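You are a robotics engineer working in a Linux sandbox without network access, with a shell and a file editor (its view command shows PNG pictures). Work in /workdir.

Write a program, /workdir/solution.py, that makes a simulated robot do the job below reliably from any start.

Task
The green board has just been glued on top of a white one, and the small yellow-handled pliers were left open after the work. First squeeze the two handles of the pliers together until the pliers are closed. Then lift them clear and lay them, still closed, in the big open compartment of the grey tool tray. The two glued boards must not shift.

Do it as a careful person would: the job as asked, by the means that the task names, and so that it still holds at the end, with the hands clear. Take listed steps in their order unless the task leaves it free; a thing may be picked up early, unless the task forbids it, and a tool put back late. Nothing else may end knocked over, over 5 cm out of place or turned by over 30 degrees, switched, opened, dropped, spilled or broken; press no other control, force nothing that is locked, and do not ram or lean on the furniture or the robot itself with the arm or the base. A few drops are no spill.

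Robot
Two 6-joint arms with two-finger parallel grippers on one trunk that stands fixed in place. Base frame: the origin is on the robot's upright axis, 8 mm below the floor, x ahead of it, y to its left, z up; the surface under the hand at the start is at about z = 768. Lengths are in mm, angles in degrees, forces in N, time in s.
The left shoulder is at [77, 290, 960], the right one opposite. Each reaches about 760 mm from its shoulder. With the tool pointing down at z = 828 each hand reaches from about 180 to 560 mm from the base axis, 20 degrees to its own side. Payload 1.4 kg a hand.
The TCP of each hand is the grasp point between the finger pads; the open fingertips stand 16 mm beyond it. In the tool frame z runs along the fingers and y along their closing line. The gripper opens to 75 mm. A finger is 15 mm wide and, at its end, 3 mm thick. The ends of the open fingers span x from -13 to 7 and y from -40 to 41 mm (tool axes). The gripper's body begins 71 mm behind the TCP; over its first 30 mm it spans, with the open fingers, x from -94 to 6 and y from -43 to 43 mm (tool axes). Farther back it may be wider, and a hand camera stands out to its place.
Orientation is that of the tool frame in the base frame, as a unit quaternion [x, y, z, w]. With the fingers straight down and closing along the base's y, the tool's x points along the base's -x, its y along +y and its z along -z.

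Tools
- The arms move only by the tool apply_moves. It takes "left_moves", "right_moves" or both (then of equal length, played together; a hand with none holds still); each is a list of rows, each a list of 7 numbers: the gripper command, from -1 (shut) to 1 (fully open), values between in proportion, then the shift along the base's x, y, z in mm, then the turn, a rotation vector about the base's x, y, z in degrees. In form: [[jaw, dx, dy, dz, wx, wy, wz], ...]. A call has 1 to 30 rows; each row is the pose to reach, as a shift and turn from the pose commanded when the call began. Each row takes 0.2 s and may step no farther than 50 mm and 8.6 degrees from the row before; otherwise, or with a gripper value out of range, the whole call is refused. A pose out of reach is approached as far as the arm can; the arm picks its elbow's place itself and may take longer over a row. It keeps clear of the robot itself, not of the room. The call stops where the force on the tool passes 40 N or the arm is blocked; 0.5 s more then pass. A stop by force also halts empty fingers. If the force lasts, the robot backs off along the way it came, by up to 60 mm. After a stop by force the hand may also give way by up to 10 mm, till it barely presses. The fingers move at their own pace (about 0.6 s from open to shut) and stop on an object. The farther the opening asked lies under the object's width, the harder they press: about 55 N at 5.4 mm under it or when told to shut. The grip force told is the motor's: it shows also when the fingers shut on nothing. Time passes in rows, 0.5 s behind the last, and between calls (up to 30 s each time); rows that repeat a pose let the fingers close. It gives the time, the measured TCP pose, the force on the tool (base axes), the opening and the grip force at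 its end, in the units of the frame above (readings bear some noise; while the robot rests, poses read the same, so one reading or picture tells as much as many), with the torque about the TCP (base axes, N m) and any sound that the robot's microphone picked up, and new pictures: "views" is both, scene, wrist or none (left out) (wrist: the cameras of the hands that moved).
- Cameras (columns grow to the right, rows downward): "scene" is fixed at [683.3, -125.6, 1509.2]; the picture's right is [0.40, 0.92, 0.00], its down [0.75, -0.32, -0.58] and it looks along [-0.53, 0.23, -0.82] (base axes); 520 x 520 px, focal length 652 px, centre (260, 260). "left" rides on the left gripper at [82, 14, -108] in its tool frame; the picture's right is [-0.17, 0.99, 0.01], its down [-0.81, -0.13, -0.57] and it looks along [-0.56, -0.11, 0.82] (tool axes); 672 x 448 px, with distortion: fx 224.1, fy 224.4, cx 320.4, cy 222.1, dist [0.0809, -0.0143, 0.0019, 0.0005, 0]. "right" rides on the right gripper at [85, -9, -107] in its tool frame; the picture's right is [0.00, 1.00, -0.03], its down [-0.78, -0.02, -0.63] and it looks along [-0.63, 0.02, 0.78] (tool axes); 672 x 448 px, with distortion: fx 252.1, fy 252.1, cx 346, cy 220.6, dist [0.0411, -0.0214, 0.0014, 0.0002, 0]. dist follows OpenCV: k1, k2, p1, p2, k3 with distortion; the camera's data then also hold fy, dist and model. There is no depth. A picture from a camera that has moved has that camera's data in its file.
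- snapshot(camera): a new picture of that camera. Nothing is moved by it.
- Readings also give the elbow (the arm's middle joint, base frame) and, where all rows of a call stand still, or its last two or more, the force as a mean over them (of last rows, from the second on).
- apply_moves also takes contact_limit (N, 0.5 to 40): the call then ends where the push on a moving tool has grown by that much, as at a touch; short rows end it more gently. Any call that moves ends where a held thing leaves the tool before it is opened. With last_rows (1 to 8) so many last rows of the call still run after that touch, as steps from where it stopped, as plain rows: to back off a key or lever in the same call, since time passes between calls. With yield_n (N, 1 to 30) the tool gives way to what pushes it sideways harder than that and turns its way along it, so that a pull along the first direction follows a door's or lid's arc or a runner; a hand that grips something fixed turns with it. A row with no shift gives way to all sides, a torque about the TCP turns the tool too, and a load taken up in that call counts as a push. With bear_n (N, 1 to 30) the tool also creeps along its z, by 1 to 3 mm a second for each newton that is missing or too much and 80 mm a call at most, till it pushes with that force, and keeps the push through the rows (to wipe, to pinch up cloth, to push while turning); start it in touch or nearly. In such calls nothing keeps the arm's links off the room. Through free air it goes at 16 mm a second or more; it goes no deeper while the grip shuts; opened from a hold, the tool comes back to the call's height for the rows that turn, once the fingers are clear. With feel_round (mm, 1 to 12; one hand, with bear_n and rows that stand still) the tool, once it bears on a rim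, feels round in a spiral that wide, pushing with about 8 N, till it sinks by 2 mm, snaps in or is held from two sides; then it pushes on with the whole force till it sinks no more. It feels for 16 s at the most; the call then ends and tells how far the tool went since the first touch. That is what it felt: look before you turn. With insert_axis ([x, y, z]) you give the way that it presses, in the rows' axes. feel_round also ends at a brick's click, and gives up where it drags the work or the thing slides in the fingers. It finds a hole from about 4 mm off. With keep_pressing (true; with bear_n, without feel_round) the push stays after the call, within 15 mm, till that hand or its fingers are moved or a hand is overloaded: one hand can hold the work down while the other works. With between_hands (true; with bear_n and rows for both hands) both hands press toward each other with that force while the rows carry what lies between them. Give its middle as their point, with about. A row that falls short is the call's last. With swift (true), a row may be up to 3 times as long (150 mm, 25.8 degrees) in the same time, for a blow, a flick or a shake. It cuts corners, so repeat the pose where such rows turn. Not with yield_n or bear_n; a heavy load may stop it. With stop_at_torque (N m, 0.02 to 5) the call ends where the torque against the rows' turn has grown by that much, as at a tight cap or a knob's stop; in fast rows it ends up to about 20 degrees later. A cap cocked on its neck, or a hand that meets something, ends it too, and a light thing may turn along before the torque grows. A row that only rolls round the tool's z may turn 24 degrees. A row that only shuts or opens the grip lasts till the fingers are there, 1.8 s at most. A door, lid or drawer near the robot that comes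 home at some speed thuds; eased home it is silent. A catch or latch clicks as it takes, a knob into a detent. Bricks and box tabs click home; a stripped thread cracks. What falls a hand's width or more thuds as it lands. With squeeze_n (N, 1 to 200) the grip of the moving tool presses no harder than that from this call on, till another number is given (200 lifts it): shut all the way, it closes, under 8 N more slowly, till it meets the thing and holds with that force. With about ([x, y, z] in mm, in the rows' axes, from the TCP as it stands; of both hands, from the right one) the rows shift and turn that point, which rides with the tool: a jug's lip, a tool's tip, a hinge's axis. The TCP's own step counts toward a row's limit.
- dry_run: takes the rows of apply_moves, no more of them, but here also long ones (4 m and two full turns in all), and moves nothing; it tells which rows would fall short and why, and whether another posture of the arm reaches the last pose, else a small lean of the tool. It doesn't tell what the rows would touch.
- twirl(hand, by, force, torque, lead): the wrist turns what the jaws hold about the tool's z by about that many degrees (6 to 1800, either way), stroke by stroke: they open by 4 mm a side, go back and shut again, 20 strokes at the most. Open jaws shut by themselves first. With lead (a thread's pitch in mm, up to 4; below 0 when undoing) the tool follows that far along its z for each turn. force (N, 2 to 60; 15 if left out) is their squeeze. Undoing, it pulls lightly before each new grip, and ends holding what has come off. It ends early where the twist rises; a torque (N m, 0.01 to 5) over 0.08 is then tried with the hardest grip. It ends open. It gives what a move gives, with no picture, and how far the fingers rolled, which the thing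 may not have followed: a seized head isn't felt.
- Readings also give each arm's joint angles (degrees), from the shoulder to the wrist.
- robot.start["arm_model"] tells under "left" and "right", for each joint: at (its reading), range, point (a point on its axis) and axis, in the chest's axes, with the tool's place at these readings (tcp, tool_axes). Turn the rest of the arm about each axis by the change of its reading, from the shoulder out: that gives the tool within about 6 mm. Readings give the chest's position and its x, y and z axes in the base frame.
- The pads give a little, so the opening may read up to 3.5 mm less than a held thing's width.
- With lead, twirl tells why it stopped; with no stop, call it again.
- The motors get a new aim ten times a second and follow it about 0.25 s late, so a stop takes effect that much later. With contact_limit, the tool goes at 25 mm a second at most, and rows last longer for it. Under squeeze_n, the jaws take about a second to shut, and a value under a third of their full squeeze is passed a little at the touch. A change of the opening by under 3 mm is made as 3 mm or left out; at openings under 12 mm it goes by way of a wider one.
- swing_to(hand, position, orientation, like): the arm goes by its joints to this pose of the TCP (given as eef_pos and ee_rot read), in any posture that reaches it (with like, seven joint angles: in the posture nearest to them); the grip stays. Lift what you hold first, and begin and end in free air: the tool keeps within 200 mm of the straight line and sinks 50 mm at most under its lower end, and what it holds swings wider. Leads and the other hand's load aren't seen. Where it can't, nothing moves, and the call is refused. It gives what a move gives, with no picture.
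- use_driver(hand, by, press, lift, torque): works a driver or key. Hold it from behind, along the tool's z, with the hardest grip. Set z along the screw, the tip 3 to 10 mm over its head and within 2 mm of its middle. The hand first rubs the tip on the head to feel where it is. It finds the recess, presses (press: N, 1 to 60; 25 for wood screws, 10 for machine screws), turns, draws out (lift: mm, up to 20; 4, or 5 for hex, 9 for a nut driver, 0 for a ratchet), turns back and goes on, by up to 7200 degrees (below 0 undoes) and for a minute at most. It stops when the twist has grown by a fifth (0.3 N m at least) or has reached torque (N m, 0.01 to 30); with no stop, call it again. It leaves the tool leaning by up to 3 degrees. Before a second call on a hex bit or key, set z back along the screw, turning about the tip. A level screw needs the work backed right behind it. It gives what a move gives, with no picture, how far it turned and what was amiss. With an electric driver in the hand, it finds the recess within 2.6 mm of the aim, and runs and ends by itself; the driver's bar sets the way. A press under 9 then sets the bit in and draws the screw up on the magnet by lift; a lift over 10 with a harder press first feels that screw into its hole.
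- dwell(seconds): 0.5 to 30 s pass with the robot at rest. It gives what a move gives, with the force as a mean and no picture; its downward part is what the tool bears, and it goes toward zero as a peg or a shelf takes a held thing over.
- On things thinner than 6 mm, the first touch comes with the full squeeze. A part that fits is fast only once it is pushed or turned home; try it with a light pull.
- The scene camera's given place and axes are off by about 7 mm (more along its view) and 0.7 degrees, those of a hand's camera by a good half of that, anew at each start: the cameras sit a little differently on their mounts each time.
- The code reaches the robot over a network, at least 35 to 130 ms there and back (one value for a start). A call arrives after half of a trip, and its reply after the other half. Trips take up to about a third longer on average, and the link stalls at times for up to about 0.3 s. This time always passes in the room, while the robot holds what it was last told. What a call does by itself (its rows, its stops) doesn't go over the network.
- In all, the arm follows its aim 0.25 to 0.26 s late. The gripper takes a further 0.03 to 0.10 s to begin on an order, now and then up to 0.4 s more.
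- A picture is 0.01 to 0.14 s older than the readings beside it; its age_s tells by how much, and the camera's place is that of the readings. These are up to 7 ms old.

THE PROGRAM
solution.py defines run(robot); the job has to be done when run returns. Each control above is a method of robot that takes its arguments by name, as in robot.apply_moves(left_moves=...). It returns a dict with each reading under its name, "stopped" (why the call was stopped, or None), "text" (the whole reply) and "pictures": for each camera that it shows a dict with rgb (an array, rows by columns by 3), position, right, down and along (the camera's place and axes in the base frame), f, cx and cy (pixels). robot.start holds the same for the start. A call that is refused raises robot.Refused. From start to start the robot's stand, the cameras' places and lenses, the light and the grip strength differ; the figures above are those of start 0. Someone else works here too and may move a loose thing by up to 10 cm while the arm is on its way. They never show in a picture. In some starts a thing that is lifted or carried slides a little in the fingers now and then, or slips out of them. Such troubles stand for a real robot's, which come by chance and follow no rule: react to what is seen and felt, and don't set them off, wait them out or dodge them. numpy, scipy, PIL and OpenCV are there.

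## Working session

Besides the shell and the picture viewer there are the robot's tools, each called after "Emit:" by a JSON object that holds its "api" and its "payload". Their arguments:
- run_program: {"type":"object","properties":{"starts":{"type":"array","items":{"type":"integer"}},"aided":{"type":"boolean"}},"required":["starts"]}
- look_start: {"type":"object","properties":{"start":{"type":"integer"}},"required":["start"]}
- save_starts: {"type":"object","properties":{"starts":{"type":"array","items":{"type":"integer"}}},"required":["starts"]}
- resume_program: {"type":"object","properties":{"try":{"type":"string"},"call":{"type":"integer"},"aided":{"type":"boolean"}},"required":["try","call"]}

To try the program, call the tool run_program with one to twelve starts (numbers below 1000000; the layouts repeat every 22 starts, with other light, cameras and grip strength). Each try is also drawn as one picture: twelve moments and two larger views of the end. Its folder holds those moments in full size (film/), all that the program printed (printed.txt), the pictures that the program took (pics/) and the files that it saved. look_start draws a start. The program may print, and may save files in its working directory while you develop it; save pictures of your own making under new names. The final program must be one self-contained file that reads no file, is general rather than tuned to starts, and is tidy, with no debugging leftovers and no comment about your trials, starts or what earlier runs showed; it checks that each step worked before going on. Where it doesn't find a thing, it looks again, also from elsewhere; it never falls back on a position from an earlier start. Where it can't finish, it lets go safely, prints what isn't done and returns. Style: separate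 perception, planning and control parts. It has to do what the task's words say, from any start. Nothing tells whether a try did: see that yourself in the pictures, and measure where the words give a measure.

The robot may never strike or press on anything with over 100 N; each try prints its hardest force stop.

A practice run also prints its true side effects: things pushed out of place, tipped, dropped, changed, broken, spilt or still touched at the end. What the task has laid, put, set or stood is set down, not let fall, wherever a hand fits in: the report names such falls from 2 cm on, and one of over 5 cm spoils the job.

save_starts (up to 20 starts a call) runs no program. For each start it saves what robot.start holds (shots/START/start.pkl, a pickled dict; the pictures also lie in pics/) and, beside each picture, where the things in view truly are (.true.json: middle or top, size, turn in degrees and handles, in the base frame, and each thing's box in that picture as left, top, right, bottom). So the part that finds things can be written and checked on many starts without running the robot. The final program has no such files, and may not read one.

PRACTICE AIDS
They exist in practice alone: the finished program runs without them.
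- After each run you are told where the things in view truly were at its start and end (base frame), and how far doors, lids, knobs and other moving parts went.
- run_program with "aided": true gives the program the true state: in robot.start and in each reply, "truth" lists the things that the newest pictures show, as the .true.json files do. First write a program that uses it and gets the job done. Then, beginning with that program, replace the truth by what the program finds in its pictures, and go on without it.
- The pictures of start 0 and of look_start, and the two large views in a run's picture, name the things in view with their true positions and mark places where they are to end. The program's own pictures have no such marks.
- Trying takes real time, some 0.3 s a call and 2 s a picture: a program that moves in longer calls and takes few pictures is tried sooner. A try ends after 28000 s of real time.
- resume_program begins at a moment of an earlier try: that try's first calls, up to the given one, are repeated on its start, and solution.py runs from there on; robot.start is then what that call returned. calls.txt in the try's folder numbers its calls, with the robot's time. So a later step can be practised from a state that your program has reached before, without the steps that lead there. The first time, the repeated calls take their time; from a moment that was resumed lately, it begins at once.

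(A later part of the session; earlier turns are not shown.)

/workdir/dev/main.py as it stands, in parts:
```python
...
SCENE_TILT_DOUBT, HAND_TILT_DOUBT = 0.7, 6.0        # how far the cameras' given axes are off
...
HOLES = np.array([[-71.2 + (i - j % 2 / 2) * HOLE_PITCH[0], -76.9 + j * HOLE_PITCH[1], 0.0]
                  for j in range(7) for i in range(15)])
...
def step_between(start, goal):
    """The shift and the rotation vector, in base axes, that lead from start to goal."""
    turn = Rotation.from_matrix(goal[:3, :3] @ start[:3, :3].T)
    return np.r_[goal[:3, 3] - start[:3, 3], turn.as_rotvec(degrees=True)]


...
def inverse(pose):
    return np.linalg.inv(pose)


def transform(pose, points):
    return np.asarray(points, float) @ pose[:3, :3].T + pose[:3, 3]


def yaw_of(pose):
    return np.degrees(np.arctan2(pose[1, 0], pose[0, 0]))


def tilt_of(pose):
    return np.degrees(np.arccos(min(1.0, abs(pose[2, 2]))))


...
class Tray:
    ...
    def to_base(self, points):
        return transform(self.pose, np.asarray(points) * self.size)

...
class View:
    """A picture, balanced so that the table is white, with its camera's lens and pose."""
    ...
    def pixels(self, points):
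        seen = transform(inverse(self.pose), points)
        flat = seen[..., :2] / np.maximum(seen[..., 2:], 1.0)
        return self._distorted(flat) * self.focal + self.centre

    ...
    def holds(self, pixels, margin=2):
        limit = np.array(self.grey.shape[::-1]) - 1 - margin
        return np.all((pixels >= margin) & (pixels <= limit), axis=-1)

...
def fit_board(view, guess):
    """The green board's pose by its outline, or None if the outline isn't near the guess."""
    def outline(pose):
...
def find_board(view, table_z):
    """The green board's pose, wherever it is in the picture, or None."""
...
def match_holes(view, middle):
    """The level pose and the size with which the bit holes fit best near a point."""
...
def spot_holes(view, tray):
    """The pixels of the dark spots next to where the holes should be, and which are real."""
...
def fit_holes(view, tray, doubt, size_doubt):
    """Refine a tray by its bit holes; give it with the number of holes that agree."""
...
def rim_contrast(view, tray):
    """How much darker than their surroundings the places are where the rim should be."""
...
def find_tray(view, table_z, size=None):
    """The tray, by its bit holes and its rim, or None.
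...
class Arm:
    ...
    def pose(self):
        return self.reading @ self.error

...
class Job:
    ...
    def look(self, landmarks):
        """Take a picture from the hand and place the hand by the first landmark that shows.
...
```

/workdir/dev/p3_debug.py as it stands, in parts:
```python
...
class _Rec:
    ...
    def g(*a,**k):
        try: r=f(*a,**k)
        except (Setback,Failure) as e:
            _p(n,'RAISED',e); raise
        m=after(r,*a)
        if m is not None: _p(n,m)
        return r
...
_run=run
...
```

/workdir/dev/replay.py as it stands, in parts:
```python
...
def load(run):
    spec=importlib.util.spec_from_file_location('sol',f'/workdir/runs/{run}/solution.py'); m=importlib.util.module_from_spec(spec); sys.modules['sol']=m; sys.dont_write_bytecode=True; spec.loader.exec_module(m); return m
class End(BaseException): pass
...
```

View /workdir/runs/014_start20/film.png

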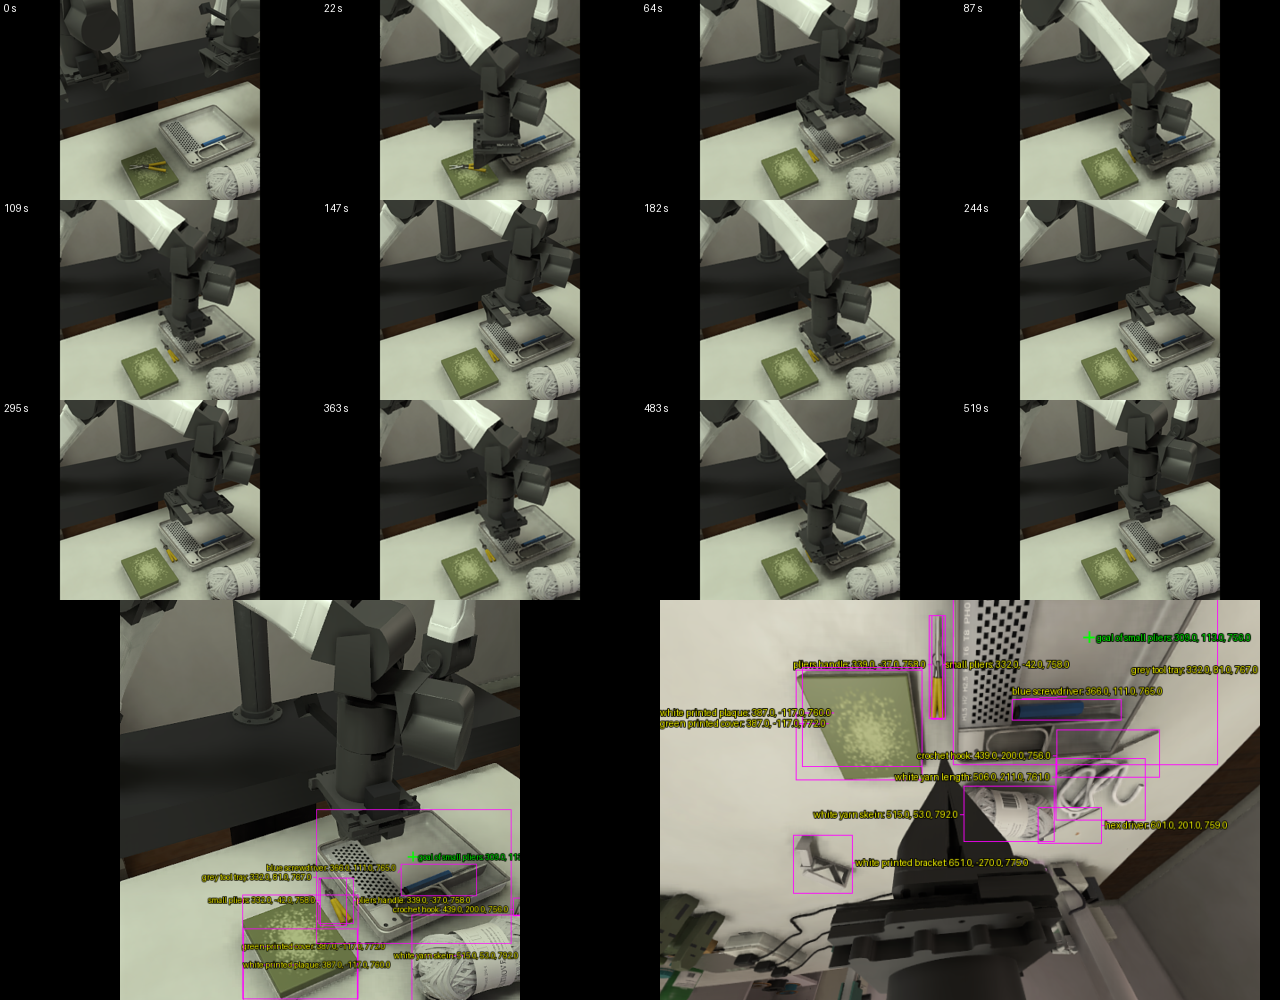

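```bash
cd /workdir/dev && cat sh.py tr.py lib0.py replay.py; python3 sh.py 014_start20 1 2 27,33,35,38; python3 tr.py 014_start20 56 70
```

```text
import sys,pickle,cv2,numpy as np
# usage: sh.py run zoom cols i,j,k [x0 y0 x1 y1]
run,zoom,cols,idx=sys.argv[1],float(sys.argv[2]),int(sys.argv[3]),[int(i) for i in sys.argv[4].split(',')]
import glob
L=pickle.load(open(glob.glob(f'/workdir/runs/{run}*')[0]+'/log.pkl','rb'))
box=[int(a) for a in sys.argv[5:9]] or [0,0,672,448]
ims=[]
for i in idx:
    im=list(L[i][2]['pictures'].values())[-1]['rgb'][:,:,::-1]
    if im.shape[0]==520:
        im=cv2.resize(im,(448,448),interpolation=cv2.INTER_AREA); im=np.hstack([im,np.zeros((448,224,3),np.uint8)])
    im=cv2.resize(im[box[1]:box[3],box[0]:box[2]],None,fx=zoom,fy=zoom,interpolation=cv2.INTER_CUBIC if zoom>=1 else cv2.INTER_AREA)
    cv2.putText(im,str(i),(4,18),0,.6,(0,0,255),2); ims.append(im)
while len(ims)%cols: ims.append(ims[0]*0)
cv2.imwrite('/tmp/a.png',np.vstack([np.hstack(ims[k:k+cols]) for k in range(0,len(ims),cols)]))
import sys,pickle,glob,numpy as np
np.set_printoptions(precision=1,suppress=True,linewidth=200)
run=glob.glob(f'/workdir/runs/{sys.argv[1]}')[0]; a,b=int(sys.argv[2]),int(sys.argv[3])
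L=pickle.load(open(run+'/log.pkl','rb')); seen={}; aim=np.array(L[0][2]['right_eef_pos'],float)
for i,(n,k,r) in enumerate(L):
    if 'right_moves' in k: aim=aim+k['right_moves'][-1][1:4]
    ch=[]
    for t in r.get('truth') or []:
        if 'centre' in t and 'yaw' in t:
            m=np.r_[t['centre'],t['yaw'],t.get('tilt',0)]; o=seen.setdefault(t['name'],m)
            if np.abs((m-o+180)%360-180).max()>.1: ch.append(f"{t['name'].split()[0]} {m.astype(int)}"); seen[t['name']]=m
    if a<=i<=b and 'right_eef_pos' in r: print(i,np.array(r['right_eef_pos']),'lag',np.array(r['right_eef_pos'])-aim,'F',np.array(r['right_wrist_force']),r['right_opening'],*ch)
import numpy as np, cv2, pickle, json
from scipy.spatial.transform import Rotation as Rot
from scipy.optimize import least_squares
from scipy.ndimage import map_coordinates
def pose(R,t):
    T=np.eye(4);T[:3,:3]=R;T[:3,3]=t;return T
def inv(T): return np.linalg.inv(T)
def apply(T,p): return np.asarray(p)@T[:3,:3].T+T[:3,3]
def flat(p,yaw): return pose(Rot.from_euler('z',yaw,degrees=True).as_matrix(),p)
def twist(x): return pose(Rot.from_rotvec(x[3:6],degrees=True).as_matrix(),x[:3])
class View:
    def __init__(s,p):
        s.rgb=p['rgb']; R=Rot.from_matrix(np.c_[p['right'],p['down'],p['along']]).as_matrix()
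        s.T=pose(R,p['position'])
        s.K=np.array([[p['f'],0,p['cx']-.5],[0,p.get('fy',p['f']),p['cy']-.5],[0,0,1]]); s.dist=np.array(p.get('dist',np.zeros(5)),float)
    def pix(s,pc): return cv2.projectPoints(np.asarray(pc,float).reshape(-1,1,3),np.zeros(3),np.zeros(3),s.K,s.dist)[0].reshape(-1,2)
    def project(s,p): return s.pix(apply(inv(s.T),p))
    def rays(s,uv):
        n=cv2.undistortPointsIter(np.asarray(uv,float).reshape(-1,1,2),s.K,s.dist,None,None,(3,30,1e-6)).reshape(-1,2)
        return np.c_[n,np.ones(len(n))]
def tool(r,h='right'): return pose(Rot.from_quat(r[h+'_ee_rot']).as_matrix(),r[h+'_eef_pos'])
def truth(l): return {t['name']+('_top' if 'top' in t else ''):t for t in l}
def shot(s):
    d=pickle.load(open(f'/workdir/shots/{s}/start.pkl','rb'));l=[]
    for c in ['scene','left','right']: l+=json.load(open(f'/workdir/shots/{s}/pics/000_{c}.true.json'))['things']
    return d,truth(l)
def fit_board(v,B):
    """B board(top centre)->camera"""
    rgb=v.rgb.astype(np.float32); blue=rgb[:,:,2]
    green=(rgb[:,:,1]-blue)/(rgb[:,:,1]+5)
    for rng in (24,12,5,3,3):
        c=inv(B)[:3,3]; P=[];D=[]
        for ax,sg in ((0,1),(0,-1),(1,1),(1,-1)):
            half=(60,50); z=-12 if c[ax]*sg>half[ax] else 0
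            for u in np.linspace(-1,1,30)*(half[1-ax]-6):
                p=np.zeros(3);p[ax]=sg*half[ax];p[1-ax]=u;p[2]=z;P.append(p)
                d=np.zeros(3);d[1-ax]=1;D.append(d)
        P=np.array(P);D=np.array(D)
        uv=v.pix(apply(B,P)); t=v.pix(apply(B,P+D))-uv; n=np.c_[t[:,1],-t[:,0]];n/=np.linalg.norm(n,axis=1)[:,None]
        n*=np.sign(((uv-v.pix(B[:3,3]))*n).sum(1))[:,None]
        s=np.arange(-rng-3,rng+3.01,.25); q=uv[:,None]+s[None,:,None]*n[:,None]
        b=map_coordinates(cv2.GaussianBlur(blue,(0,0),.7),[q[...,1],q[...,0]],order=3,mode='nearest'); g=map_coordinates(green,[q[...,1],q[...,0]],order=1,mode='nearest')
        gr=np.gradient(b,axis=1)[:,12:-12]; ok=(g[:,:-24]-g[:,24:]>0.1)
        sc=gr*ok; k=sc.argmax(1); good=sc.max(1)>2
        m=uv+n*s[12+k][:,None]
        f=lambda x:((v.pix(apply(B@twist(x),P[good]))-m[good])*n[good]).sum(1)
        r=least_squares(f,np.zeros(6),loss='cauchy',f_scale=max(.4,rng/8)); B=B@twist(r.x)
    return B,good.sum(),np.median(np.abs(r.fun))
def topdown(v,M,hx,hy,res,z=0):
    """M: frame->camera. image: columns = +x, rows = +y"""
    xs=np.arange(-hx,hx+1e-6,res);ys=np.arange(-hy,hy+1e-6,res);X,Y=np.meshgrid(xs,ys)
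    uv=v.pix(apply(M,np.c_[X.ravel(),Y.ravel(),np.full(X.size,z)])).astype(np.float32).reshape(*X.shape,2)
    return cv2.remap(v.rgb,uv[...,0],uv[...,1],cv2.INTER_CUBIC)
def grid(im,hx,hy,res,step=20):
    im=np.ascontiguousarray(im[:,:,::-1])
    for x in range(-int(hx//step)*step,int(hx)+1,step):
        u=int(round((x+hx)/res)); cv2.putText(im,str(x),(u-8,12),0,.4,(0,0,255),1)
        for y in range(-int(hy//step)*step,int(hy)+1,step):
            w=int(round((y+hy)/res)); cv2.circle(im,(u,w),1,(0,0,255),-1); cv2.putText(im,str(y),(0,w+4),0,.4,(0,0,255),1)
    return im
"""replay a logged run through the current code, recording the fits (as long as the calls agree)"""
import sys,pickle,importlib.util,numpy as np
def load(run):
    spec=importlib.util.spec_from_file_location('sol',f'/workdir/runs/{run}/solution.py'); m=importlib.util.module_from_spec(spec); sys.modules['sol']=m; sys.dont_write_bytecode=True; spec.loader.exec_module(m); return m
class End(BaseException): pass
def replay(run,upto=None):
    """returns list of (call index, view pose, tool pose, bench copy) after each look, using the run's own code"""
    import copy
    m=load(run); L=pickle.load(open(f'/workdir/runs/{run}/log.pkl','rb')); rec={}
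    class R:
        start=L[0][2]; i=0
        class Refused(Exception): pass
        def _n(s,**k):
            s.i+=1
            if s.i>=len(L) or (upto and s.i>upto): raise End()
            return L[s.i][2]
        apply_moves=snapshot=dwell=_n
    r=R(); look=m.Job.look
    def lk(j,*a,**k):
        o=look(j,*a,**k); rec[r.i]=dict(cam=o[0].pose.copy(),tool=j.arm.pose.copy(),table=j.bench.table_z,board=j.bench.board.copy(),tray=(j.bench.tray.pose.copy(),j.bench.tray.size)); return o
    m.Job.look=lk
    try: m._run(r)
    except End: pass
    return L,rec
if __name__=='__main__':
    for run in sys.argv[1:]:
        L,rec=replay(run); pickle.dump(rec,open(f'/workdir/runs/{run}/rec.pkl','wb')); print(run,list(rec))
56 [361.3 -32.2 778.6] lag [  89.2 -184.1    3.7] F [-1.4 -1.   0.8] 0.0
57 [359.8 -33.1 779.5] lag [  87.7 -185.    -1.4] F [ 0.9  0.5 -0.9] 0.0
58 [359.8 -33.1 779.4] lag [  87.7 -185.    -1.5] F [-0.1  0.2 -0.1] 0.0
59 [360.2 -33.2 779.2] lag [  88.1 -185.1    1.3] F [0.1 0.7 0.8] 0.0
60 [361.3 -32.1 778.7] lag [  89.2 -184.     3.8] F [0.5 0.  0.9] 0.0
61 [361.5 -32.1 778.4] lag [  89.4 -184.     6.5] F [2.2 1.6 1.6] 0.0
62 [361.1 -31.9 778. ] lag [  89.  -183.8    9.1] F [-0.1  0.3  2.4] 0.0
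63 [361.4 -32.3 777.9] lag [  89.4 -181.2    9. ] F [4.7 2.6 4.6] 0.0
64 [361.7 -33.8 777.6] lag [  89.7 -179.7    8.7] F [2.7 2.2 4.6] 0.0 small [337 -38 757 126   8]
65 [361.9 -34.8 777.5] lag [  89.9 -177.7    8.6] F [2.8 3.5 4.7] 0.0 small [337 -38 757 126  10]
66 [362.  -35.3 777.5] lag [  90.1 -175.2    8.6] F [2.5 3.9 4.8] 0.0 small [337 -38 757 126  11]
67 [361.9 -35.6 777.8] lag [  90.  -172.5    8.9] F [3.1 3.7 3.4] 0.0
68 [359.8 -39.5 860.8] lag [  85.1 -188.4   -9. ] F [-0.9 -1.  -3.3] 0.0 small [337 -37 758 125   0]
69 [360.  -39.  863.4] lag [  85.3 -187.9   -6.4] F [ 1.8  0.2 -1.2] 74.5
70 [360.  -39.  863.4] lag [  85.3 -187.9   -6.4] F [ 1.1  0.8 -0.9] 74.5
```

View /tmp/a.png

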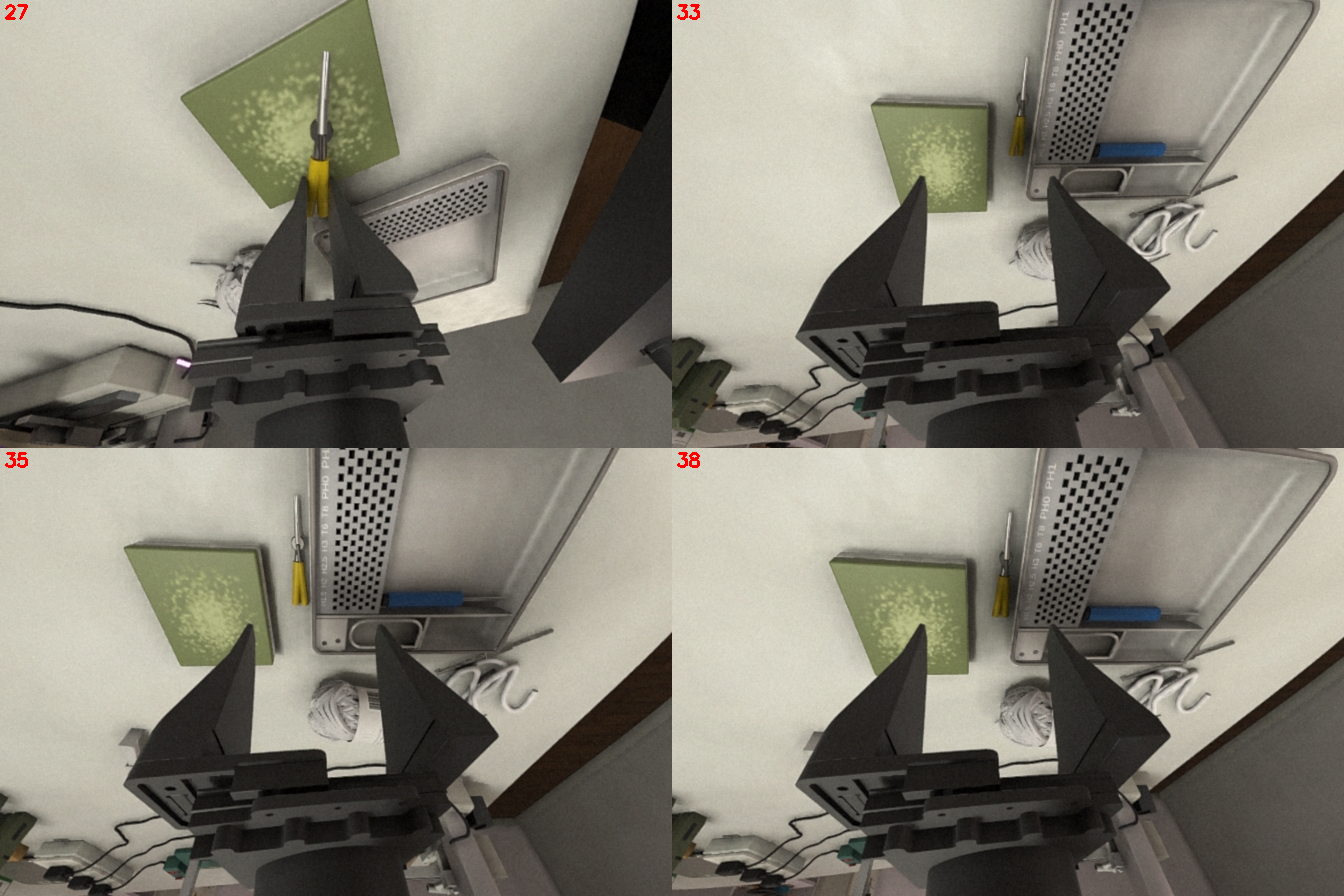

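```bash
cd /workdir/dev && cat > coll.py <<'E'
"""collect (view prior pose, picture, bench, result) of every look of the given runs"""
import sys,pickle,glob,numpy as np
from replay import load,End
def collect(run):
    m=load(run); L=pickle.load(open(f'/workdir/runs/{run}/log.pkl','rb')); rec=[]
    class R:
        start=L[0][2]; i=0
        class Refused(Exception): pass
        def _n(s,**k):
            s.i+=1
            if s.i>=len(L) or s.i>160: raise End()
            return L[s.i][2]
        apply_moves=snapshot=dwell=_n
    r=R(); look=m.Job.look
    def lk(j,*a,**k):
        b=j.bench.board.copy(); t=(j.bench.tray.pose.copy(),j.bench.tray.size); e=j.arm.error.copy()
        o=look(j,*a,**k); rec.append(dict(run=run,i=r.i,pic=L[r.i][2]['pictures']['right'],reading=j.arm.reading,e0=e,e1=j.arm.error.copy(),mount=j.mount,table=j.bench.table_z,board=b,tray=t,found=o[1],opening=j.arm.opening,truth=L[r.i][2].get('truth'))); return o
    m.Job.look=lk
    try: m._run(r)
    except End: pass
    return rec
if __name__=='__main__':
    from multiprocessing import Pool
    runs=[g.split('/')[-1] for a in sys.argv[1:] for g in sorted(glob.glob('/workdir/runs/'+a))]
    with Pool(8) as p:
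        for run,rec in zip(runs,p.map(collect,runs)): pickle.dump(rec,open(f'/workdir/runs/{run}/looks.pkl','wb')); print(run,len(rec),end='; ')
E
nproc; export OMP_NUM_THREADS=1; time python3 coll.py '013*' '014*' 2>&1 | grep -v -e Done -e Trying
```

```text
2
013_start10 10; 013_start11 10; 013_start12 10; 013_start13 10; 013_start14 11; 013_start15 10; 013_start16 10; 013_start18 10; 013_start39 11; 013_start9 10; 014_start19 10; 014_start20 42; 014_start21 10; 014_start22 17; 
real	2m25.620s
user	4m38.059s
sys	0m8.615s
```

```bash
cd /workdir/dev && cat > b1.py <<'E'
import sys,pickle,numpy as np,cv2
import main as M
from main import *
np.set_printoptions(precision=1,suppress=True,linewidth=200)
def mkview(r):
    v=View(r['pic'],HAND_TILT_DOUBT); v.pose=r['reading']@r['e0']@r['mount']; return v
if __name__=='__main__':
    rec={r['i']:r for r in pickle.load(open(f'/workdir/runs/{sys.argv[1]}/looks.pkl','rb'))}
    fo=M.fit_outline; last={}
    def f(view,image,guess,outline,*a):
        p,ag=fo(view,image,guess,outline,*a); last.update(p=p,ag=ag,pts=outline(p)[0],g=guess); print('  fit',ag.reshape(4,-1).mean(1).round(2).tolist(),step_between(guess,p)); return p,ag
    M.fit_outline=f; ims=[]
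    for i in map(int,sys.argv[2].split(',')):
        r=rec[i]; v=mkview(r); print(i); find_board(v,r['table'])
        px=v.pixels(transform(last['p'],last['pts'])); lo=np.maximum(px.min(0)-20,0).astype(int); z=640/(np.ptp(px,axis=0).max()+40)
        A=np.array([[z,0,-lo[0]*z],[0,z,-lo[1]*z]]); im=cv2.warpAffine(np.ascontiguousarray(r['pic']['rgb'][:,:,::-1]),A,(640,640),flags=cv2.INTER_CUBIC)
        for q,a in zip(px,last['ag']): cv2.circle(im,tuple(np.rint((q-lo)*z).astype(int)),2,(255,0,0) if a else (0,0,255),-1)
        ims.append(im); print(' from known'); fit_board(v,r['board'])
    cv2.imwrite('/tmp/a.png',np.hstack(ims))
E
python3 b1.py 014_start20 27,33
```

```text
27
  fit [0.95, 0.02, 0.7, 0.7] [-3.4 -9.2 28.1 -0.2  1.  -0. ]
 from known
  fit [1.0, 1.0, 0.95, 0.52] [-0.4  0.4  0.2 -0.2  0.1  0.1]
33
  fit [0.98, 0.7, 0.9, 0.15] [ 13.1  -0.1 -19.1  -3.7   2.6  -1.1]
 from known
  fit [0.2, 0.92, 0.7, 0.52] [-17.7   6.    8.2  -0.7  -1.4  -0.3]
```

View /tmp/a.png

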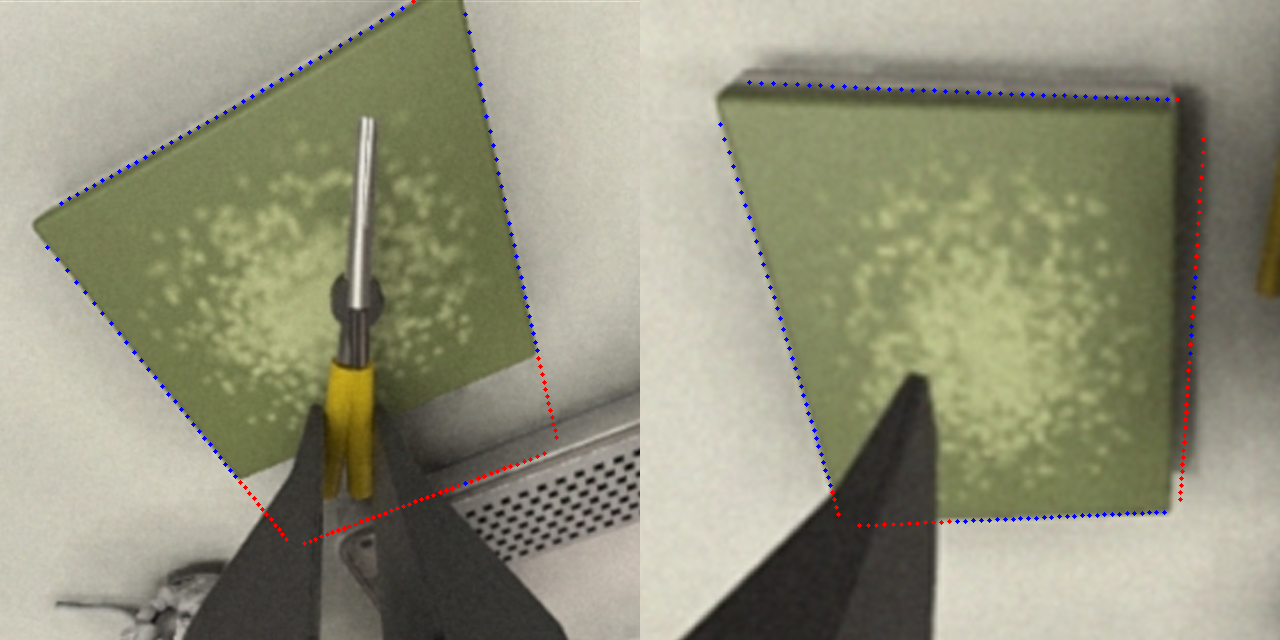

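```bash
cd /workdir/dev && cat > b2.py <<'E'
import glob
from b1 import *
fo=M.fit_outline; last={}
def f(view,image,guess,outline,*a):
    p,ag=fo(view,image,guess,outline,*a); last.update(p=p,ag=ag.reshape(4,-1).mean(1)); return p,ag
M.fit_outline=f
def job(g):
    out=[]
    for r in pickle.load(open(g,'rb'))[:24]:
        v=mkview(r); v.pose=r['reading']@r['e1']@r['mount']; tool=r['reading']@r['e1']
        b=fit_board(v,r['board']); ag=last['ag']; t=find_tray(v,r['table'],r['tray'][1])
        s=f"{r['run'][9:]} {r['i']} {ag.min():.2f}"
        if b is not None and t:
            tb=r['board']@inverse(b)@tool; tt=r['tray'][0]@inverse(t.pose)@tool
            d=step_between(tb,tt); out.append((r['run'],r['i'],ag.min(),d))
        else: out.append((r['run'],r['i'],ag.min(),None if t else False))
    return out
if __name__=='__main__':
    from multiprocessing import Pool
    with Pool(2) as p: res=p.map(job,sorted(glob.glob('/workdir/runs/01[34]*/looks.pkl')))
    for o in res:
        print(o[0][0],' '.join(f"{i}:{a:.1f}"+('x' if d is False else '' if d is None else '(%.1f|%.1f,%.1f)'%tuple(d[2:5])) for _,i,a,d in o))
E
export OMP_NUM_THREADS=1; time python3 b2.py
```

```text
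013_start10 6:0.6(1.0|-0.0,-0.1) 8:0.8(2.6|-0.2,0.2) 11:0.9(1.9|-0.0,0.0) 13:0.7(1.5|-0.1,-0.0) 15:0.5(1.3|-0.0,0.1) 28:0.4(1.4|-0.1,0.1) 32:0.4(1.5|-0.1,0.1) 34:0.0x 54:0.0 56:0.0
013_start11 6:0.4(-0.6|-0.2,-0.1) 8:0.8(0.8|0.2,0.2) 11:0.9(-0.1|0.1,0.1) 13:0.5(-0.3|-0.0,0.0) 15:0.3(-0.1|0.1,0.0) 24:0.2(-0.0|0.1,0.1) 28:0.3(0.1|-0.0,0.0) 30:0.0 47:0.2(-0.1|0.5,-0.2) 49:0.0(-11.7|-1.1,0.7)
013_start12 6:1.0(1.0|-0.2,0.1) 8:0.9(1.8|-0.2,0.0) 11:0.9(1.2|-0.0,0.0) 13:0.8(1.3|0.1,0.0) 15:0.7(1.1|0.0,0.1) 25:0.6(0.9|0.1,0.2) 29:0.5(1.0|-0.0,0.0) 31:0.0 57:0.0 59:0.0
013_start13 6:0.5(1.9|-0.2,-0.1) 8:0.8(2.0|-0.2,-0.1) 11:0.8(1.4|-0.1,0.0) 13:0.6(1.8|-0.2,0.0) 15:0.4(1.7|-0.2,0.0) 24:0.3(1.9|-0.2,0.0) 28:0.4(1.6|-0.1,-0.1) 30:0.0x 53:0.0 55:0.0
013_start14 6:0.7(1.7|-0.3,-0.0) 8:0.8(2.0|-0.2,-0.0) 11:0.9(1.1|-0.1,0.0) 13:0.6(1.2|-0.2,-0.1) 15:0.5(1.2|-0.0,-0.1) 24:0.5(1.2|-0.1,0.1) 28:0.3(1.3|-0.0,-0.2) 30:0.0 32:0.0 60:0.0 62:0.0
013_start15 6:0.4(1.2|-0.2,-0.1) 8:0.8(1.5|-0.1,0.2) 11:0.9(0.4|0.1,0.0) 13:0.5(0.9|-0.1,-0.0) 15:0.4(0.8|0.0,-0.0) 24:0.3(0.8|0.0,0.1) 28:0.3(1.1|-0.1,-0.1) 30:0.0 50:0.0 52:0.0
013_start16 6:0.6(0.4|-0.3,0.2) 8:0.8(1.0|-0.3,0.2) 11:0.9(0.2|0.1,0.1) 13:0.6(0.2|-0.1,0.1) 15:0.5(0.0|-0.0,0.0) 22:0.4(0.6|-0.1,-0.1) 26:0.5(0.6|-0.1,-0.0) 28:0.0 56:0.1 58:0.0(12.1|1.8,-0.3)
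013_start18 6:0.5(2.7|-0.5,0.0) 8:0.7(2.2|-0.5,-0.3) 11:0.8(2.3|-0.2,-0.1) 13:0.8(1.9|-0.2,-0.1) 15:0.5(1.7|-0.1,-0.1) 24:0.4(1.8|-0.1,-0.1) 28:0.3(1.8|-0.0,-0.1) 30:0.0x 49:0.0 51:0.0
013_start39 6:0.5(1.5|-0.5,-0.4) 8:0.6(0.9|-0.6,-0.5) 11:0.7(0.8|-0.4,-0.2) 13:0.3(1.0|-0.1,-0.3) 15:0.3(0.9|-0.2,-0.1) 24:0.2(0.9|-0.2,-0.2) 28:0.3(1.0|-0.2,-0.3) 30:0.0 32:0.0 57:0.0 59:0.0
013_start9 6:0.5(1.7|-0.6,-0.6) 8:0.7(2.1|-0.0,-0.4) 11:0.8(1.5|-0.4,-0.8) 13:0.5(1.2|-0.2,-0.6) 15:0.5(1.6|-0.3,-0.6) 27:0.4(1.4|-0.1,-0.8) 31:0.3(1.4|-0.2,-0.5) 33:0.0 61:0.0 63:0.0
014_start19 6:0.5(-0.9|-0.2,-0.2) 8:0.8(0.8|-0.0,0.4) 11:0.9(-0.0|0.0,-0.1) 13:0.8(-0.2|-0.0,0.1) 15:0.5(-0.4|-0.0,0.0) 27:0.5(0.1|0.0,-0.2) 30:0.4(-0.1|-0.1,0.1) 32:0.0 49:0.0 51:0.0
014_start20 6:0.6(1.2|-0.3,0.3) 8:0.8(2.3|-0.1,0.2) 11:0.7(1.6|-0.0,0.1) 13:0.5(1.5|-0.1,0.1) 15:0.5(1.6|-0.1,0.1) 24:0.4(1.6|0.0,-0.0) 27:0.0 33:0.2(38.3|-0.3,0.6) 35:0.5(1.1|-0.1,-0.0) 38:0.1(2.6|-0.2,0.5) 40:0.6(2.1|0.2,-0.1) 43:1.0(1.3|-0.0,0.1) 45:1.0(1.4|0.1,0.0) 47:0.9(1.3|0.1,0.1) 49:0.8(1.5|0.1,0.0) 58:0.6(1.5|0.1,0.1) 72:0.1(2.0|-0.3,0.2) 74:0.5(2.1|-0.1,0.1) 77:0.9(1.3|0.0,0.1) 79:1.0(1.2|0.0,0.0) 81:0.9(1.4|0.2,-0.0) 83:0.8(1.6|0.1,0.0) 93:0.5(1.5|0.1,0.1) 107:0.1(8.3|-3.3,3.0)
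014_start21 6:0.4(0.1|-0.3,-0.0) 8:0.8(1.8|-0.0,0.3) 11:0.9(1.0|0.0,-0.0) 13:0.7(0.8|-0.0,-0.1) 15:0.5(1.0|-0.1,-0.2) 23:0.3(0.7|-0.1,-0.3) 26:0.0 28:0.0 45:0.0 47:0.0
014_start22 6:0.5(0.5|-0.4,-0.4) 8:0.9(0.6|-0.1,-0.0) 11:0.9(0.4|-0.2,-0.3) 13:0.5(0.4|-0.2,-0.3) 15:0.4(0.8|-0.3,-0.3) 23:0.3(0.8|-0.2,-0.1) 26:0.5(0.5|-0.2,-0.3) 32:0.0(36.3|-0.1,1.6) 34:0.0(3.0|-0.1,1.4) 37:0.0 39:0.0 41:0.0 52:0.0 55:0.0 57:0.0 75:0.0 77:0.0
real	1m57.438s
user	3m35.887s
sys	0m0.572s
```

```bash
cd /workdir/dev && cat > b3.py <<'E'
from b1 import *
fh=M.fit_holes
def f(v,t,*a):
    t2,n=fh(v,t,*a); print('   holes',t.pose[:3,3],round(yaw_of(t.pose)),round(t.size,2),'->',n,'rim %.2f tilt %.1f'%(rim_contrast(v,t2),tilt_of(t2.pose))); return t2,n
M.fit_holes=f; ims=[]
for run,i in (('013_start10',34),('013_start13',30),('013_start18',30),('014_start22',32)):
    r={r['i']:r for r in pickle.load(open(f'/workdir/runs/{run}/looks.pkl','rb'))}[i]
    print(run,r['found'],r['tray'][0][:3,3],r['tray'][1])
    for e in ('e0','e1'):
        v=mkview(r); v.pose=r['reading']@r[e]@r['mount']; print(' ',e,bool(find_tray(v,r['table'],r['tray'][1])))
    ims.append(r['pic']['rgb'][:,:,::-1])
cv2.imwrite('/tmp/a.png',np.vstack([np.hstack(ims[:2]),np.hstack(ims[2:])]))
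E
python3 b3.py; cut -c1-200 ../runs/014_start22/out.txt | sed -n 20,60p
```

```text
013_start10 [] [308.4  10.8 777.5] 1.0096598388449376
   holes [270.9 -99.1 777.5] 174 1.0 -> 33 rim 0.00 tilt 1.7
   holes [300.6  15.3 776.4] -5 1.01 -> 33 rim 0.47 tilt 1.8
   holes [434.   41.1 777.5] 150 1.12 -> 0 rim 0.06 tilt 0.0
   holes [219.9   5.  777.5] 116 1.06 -> 15 rim 0.00 tilt 18.8
  e0 False
   holes [270.9 -99.1 777.5] 174 1.0 -> 33 rim 0.00 tilt 1.7
   holes [300.6  15.3 776.4] -5 1.01 -> 33 rim 0.47 tilt 1.8
   holes [434.   41.1 777.5] 150 1.12 -> 0 rim 0.06 tilt 0.0
   holes [219.9   5.  777.5] 116 1.06 -> 15 rim 0.00 tilt 18.8
  e1 False
013_start13 [] [344.8  18.3 770.5] 0.9897784176174326
   holes [351.3  14.2 770.5] 12 1.0 -> 24 rim 0.04 tilt 0.9
   holes [464.5 149.4 770.5] 94 1.09 -> 5 rim 0.14 tilt 2.5
   holes [461.2 167.4 770.5] 94 1.12 -> 3 rim 0.03 tilt 3.1
  e0 False
   holes [351.3  14.2 770.5] 12 1.0 -> 24 rim 0.04 tilt 0.9
   holes [464.5 149.4 770.5] 94 1.09 -> 5 rim 0.14 tilt 2.5
   holes [461.2 167.4 770.5] 94 1.12 -> 3 rim 0.03 tilt 3.1
  e1 False
013_start18 [] [323.3  41.4 767.5] 1.049332168204017
   holes [250.5 -72.3 767.5] 168 1.03 -> 22 rim -0.00 tilt 1.2
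   holes [421.5  54.4 767.5] 64 1.12 -> 6 rim 0.07 tilt 2.2
   holes [443.6 122.5 767.5] 80 1.09 -> 2 rim 0.03 tilt 0.1
  e0 False
   holes [250.5 -72.3 767.5] 168 1.03 -> 22 rim -0.00 tilt 1.2
   holes [421.5  54.4 767.5] 64 1.12 -> 6 rim 0.07 tilt 2.2
   holes [443.6 122.5 767.5] 80 1.09 -> 2 rim 0.03 tilt 0.1
  e1 False
014_start22 ['tray', 'board'] [360.6 106.2 783.1] 0.9893107306301625
   holes [372.4  90.1 783.1] 6 0.88 -> 94 rim 0.33 tilt 1.4
   holes [364.6 111.5 756.2] 6 0.99 -> 94 rim 0.33 tilt 1.4
  e0 True
   holes [360.1 107.6 783.1] 6 1.0 -> 94 rim 0.33 tilt 0.0
   holes [360.6 106.2 783.2] 5 0.99 -> 94 rim 0.33 tilt 0.0
  e1 True
[26 36s] look ['board', 'tray'] err [ -0.9   1.2 -32.4  -0.8  -0.4   0.2] tips above table 37.6 tilt 1.3 lag -9.4 tcp [410.5 -76.2 818.8]
[26 36s] fit_pliers 1 [ 394.6 -106.7  808.1] yaw 62.6 slope -5.2 size 0.954 spread 4.5 r3.8 c0.06
[26 36s] check_held opening 12.9 force 54.7 held [32.4  0.5 14.2] yaw 179.7 slope -0.5 size 0.954 spread 4.5 
[26 36s] lift ok
[26 36s] plan_laying [324.5 121.6 785.6] heading -55 tilt 0.6
[27 43s] REPLY stopped in row 12 (right hand): the held thing left the tool; the commanded pose is now the measured one ['stopped in row 12 (right hand): the held thing left the tool; the commanded po
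[27 43s] carry RAISED the right arm stopped: stopped in row 12 (right hand): the held thing left the tool; the commanded pose is now the measured one
[30 47s] fit_pliers 1 [380.7   9.  788.1] yaw 102.4 slope 0.0 size 0.809 spread 5.0 r4.2 c0.02
[32 52s] look ['tray', 'board'] err [-2.8 -2.2 -5.  -1.3  0.4 -0.2] tips above table 115.1 tilt 0.7 lag -6.8 tcp [400.8  17.4 896.6]
[34 55s] look ['tray', 'board'] err [-2.3 -4.1 -5.1 -1.3  0.1 -0.2] tips above table 88.2 tilt 0.9 lag -6.3 tcp [355.2   7.7 869.6]
[34 55s] fit_pliers 2 [391.6   3.5 790.3] yaw 99.6 slope -2.1 size 0.890 spread 5.1 r4.5 c0.03
[34 55s] find_pliers ok
[34 55s] plan_grip (36, 26.3, 6, array([32.2,  0. , -5.7]), 180, 0)
[37 60s] look ['tray'] err [-3.8 -1.7 -5.  -1.4  0.2  0. ] tips above table 69.7 tilt 2.2 lag 0.7 tcp [383.   38.5 851. ]
[37 60s] fit_pliers 1 [391.7   2.9 790.3] yaw 99.5 slope -2.1 size 0.906 spread 5.0 r4.3 c0.03
[39 64s] look ['tray'] err [-4.  -1.9 -5.  -1.3  0.3 -0. ] tips above table 43.2 tilt 1.9 lag -0.7 tcp [384.9  36.3 824.5]
[39 64s] fit_pliers 1 [391.3   3.5 790.3] yaw 99.1 slope -2.1 size 0.884 spread 5.2 r4.4 c0.02
[41 67s] look ['tray'] err [-3.5 -1.9 -4.4 -1.2  0.1 -0. ] tips above table 34.6 tilt 2.1 lag 3.3 tcp [387.8  35.7 815.9]
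[41 67s] fit_pliers 1 [391.4   3.7 790.3] yaw 99.3 slope -2.1 size 0.883 spread 5.2 r4.3 c0.03
[50 77s] creep [ -0.   -0.  -15.6] True lag 4.8 f [-4.3, -3.8, 1.9]
[52 79s] look ['tray'] err [-3.3 -2.2 -4.9 -1.1  0.3  0. ] tips above table 18.8 tilt 1.9 lag 2.0 tcp [388.1  35.9 800.1]
[52 79s] fit_pliers 1 [391.5   3.7 790.2] yaw 99.4 slope -2.1 size 0.876 spread 5.2 r4.3 c0.02
[52 79s] approach ok
[53 81s] squeeze ok
[55 85s] look ['tray'] err [-2.3 -2.2 -5.7 -1.3  0.2 -0.1] tips above table 57.5 tilt 2.6 lag -10.2 tcp [387.1  34.8 838.8]
[55 85s] fit_pliers 1 [390.3   2.  831.2] yaw 96.1 slope -5.4 size 0.876 spread 4.5 r4.2 c0.03
[55 85s] check_held opening 13.7 force 55.1 held [32.   1.9 10.6] yaw 179.7 slope 0.3 size 0.876 spread 4.5 
[55 85s] lift ok
[55 85s] plan_laying [324.9 145.1 784.9] heading 135 tilt 0.5
[57 93s] look ['tray'] err [-2.2 -6.5 -8.  -1.6  0.1 -0.3] tips above table 46.1 tilt 2.8 lag 3.6 tcp [323.8 141.4 827.6]
[57 93s] fit_pliers 1 [345.8 117.6 817.4] yaw 132.1 slope -1.0 size 0.876 spread 4.5 r4.1 c0.04
[57 93s] check_held opening 13.7 force 55.2 held [32.   1.9 10.6] yaw 179.7 slope 0.3 size 0.876 spread 4.5 
[57 93s] plan_laying [325.2 143.9 785.4] heading 125 tilt 3.4
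[57 93s] carry ok
[60 100s] fit_pliers 1 [341.8 118.  783.9] yaw 122.7 slope 0.3 size 0.876 spread 4.5 r4.3 c0.03
[60 100s] check_held opening 13.7 force 54.6 held [32.   1.9 10.6] yaw 179.7 slope 0.3 size 0.876 spread 4.5 
[68 108s] creep [ -0.   -0.  -15.3] False lag 12.6 f [-0.9, 0.8, 4.1]
[70 111s] lay ok
[73 116s] fit_pliers 1 [341.7 116.6 771.9] yaw 122.7 slope 0.0 size 0.923 spread 4.7 r4.2 c0.01
[75 118s] look ['tray'] err [-5.3 -3.7 -8.6 -1.5  0.4 -0. ] tips above table 91.6 tilt 12.3 lag 4.0 tcp [350.  144.6 880.4]
[77 121s] look ['tray'] err [-2.7 -5.4 -7.9 -1.6  0.1 -0.2] tips above table 85.9 tilt 2.4 lag -7.0 tcp [316.8 112.6 868.6]
```

View /tmp/a.png

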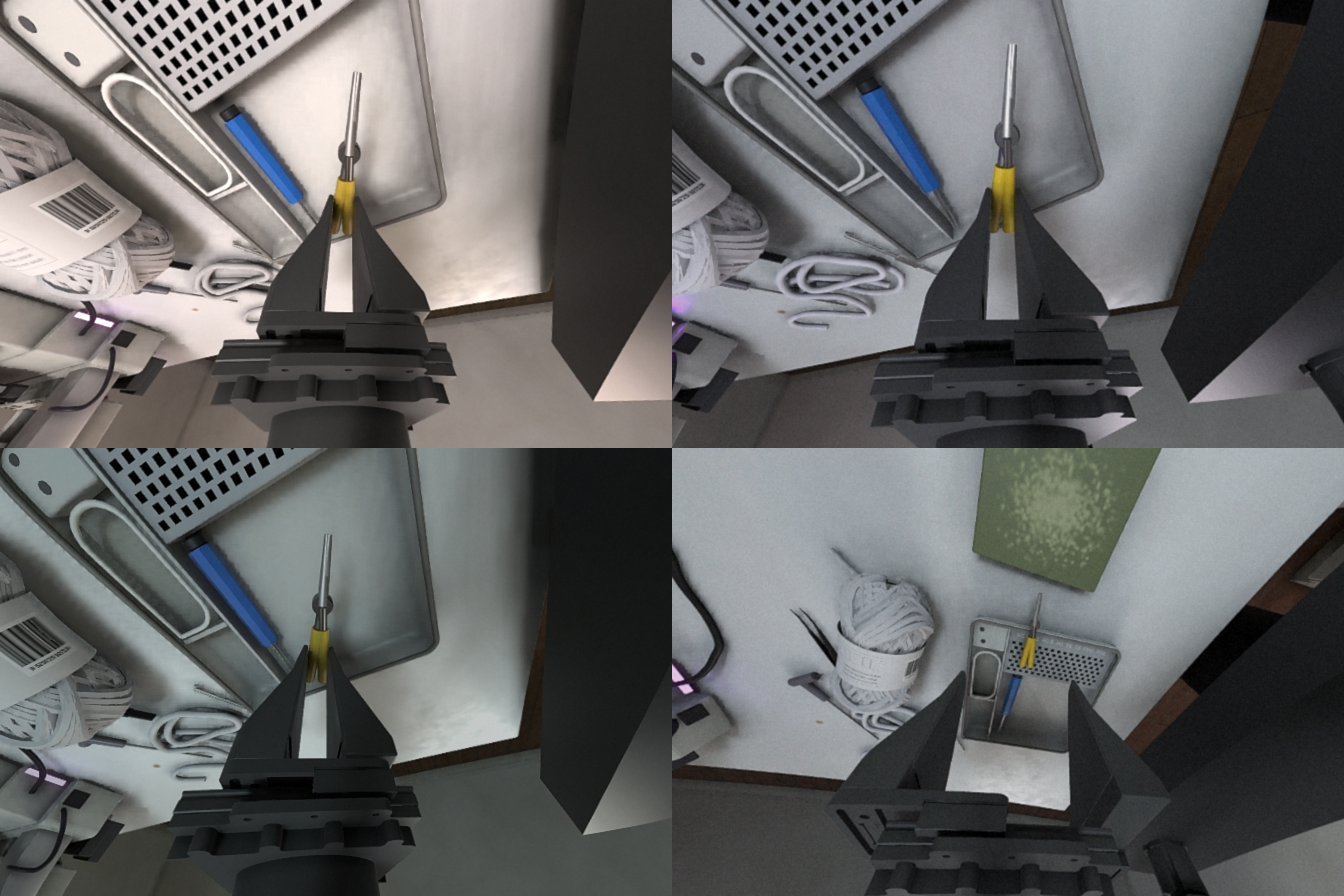

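```bash
cd /workdir/dev && cat > b4.py <<'E'
from b1 import *
ims=[]
for run,i in (('013_start10',34),('013_start13',30),('013_start18',30)):
    r={r['i']:r for r in pickle.load(open(f'/workdir/runs/{run}/looks.pkl','rb'))}[i]
    v=mkview(r); t=Tray(*r['tray']); t=match_holes(v,t.to_base(HOLES.mean(0)+[20,0,0])); t,n=fit_holes(v,t,np.array([20, 20, 20, 5, 5, 10]),.01)
    sp,real=spot_holes(v,t); px=v.pixels(t.to_base(HOLES)); print(n,real.sum(),v.holds(px).sum(),np.sort(np.linalg.norm(sp-px,axis=1)[real]))
    im=cv2.resize(r['pic']['rgb'][:120,60:360,::-1],None,fx=4,fy=4,interpolation=cv2.INTER_CUBIC)
    for p,q,a in zip(px,sp,real):
        cv2.circle(im,tuple(np.rint((p-[60,0]+.5)*4).astype(int)),3,(0,255,0) if a else (0,0,255),-1)
    ims.append(im)
cv2.imwrite('/tmp/a.png',np.vstack(ims[:2]))
E
python3 b4.py
```

```text
33 33 72 [0.1 0.1 0.1 0.1 0.1 0.1 0.1 0.1 0.2 0.2 0.2 0.2 0.2 0.2 0.2 0.2 0.2 0.2 0.2 0.2 0.2 0.3 0.3 0.3 0.3 0.3 0.3 0.3 0.3 0.3 0.3 0.3 0.3]
24 24 44 [0.1 0.1 0.1 0.1 0.1 0.1 0.1 0.2 0.2 0.2 0.2 0.2 0.2 0.2 0.2 0.3 0.3 0.3 0.3 0.3 0.3 0.3 0.3 0.4]
23 23 51 [0.  0.  0.1 0.1 0.1 0.1 0.2 0.2 0.2 0.2 0.2 0.2 0.2 0.2 0.3 0.3 0.3 0.4 0.4 0.4 0.4 0.5 0.5]
```

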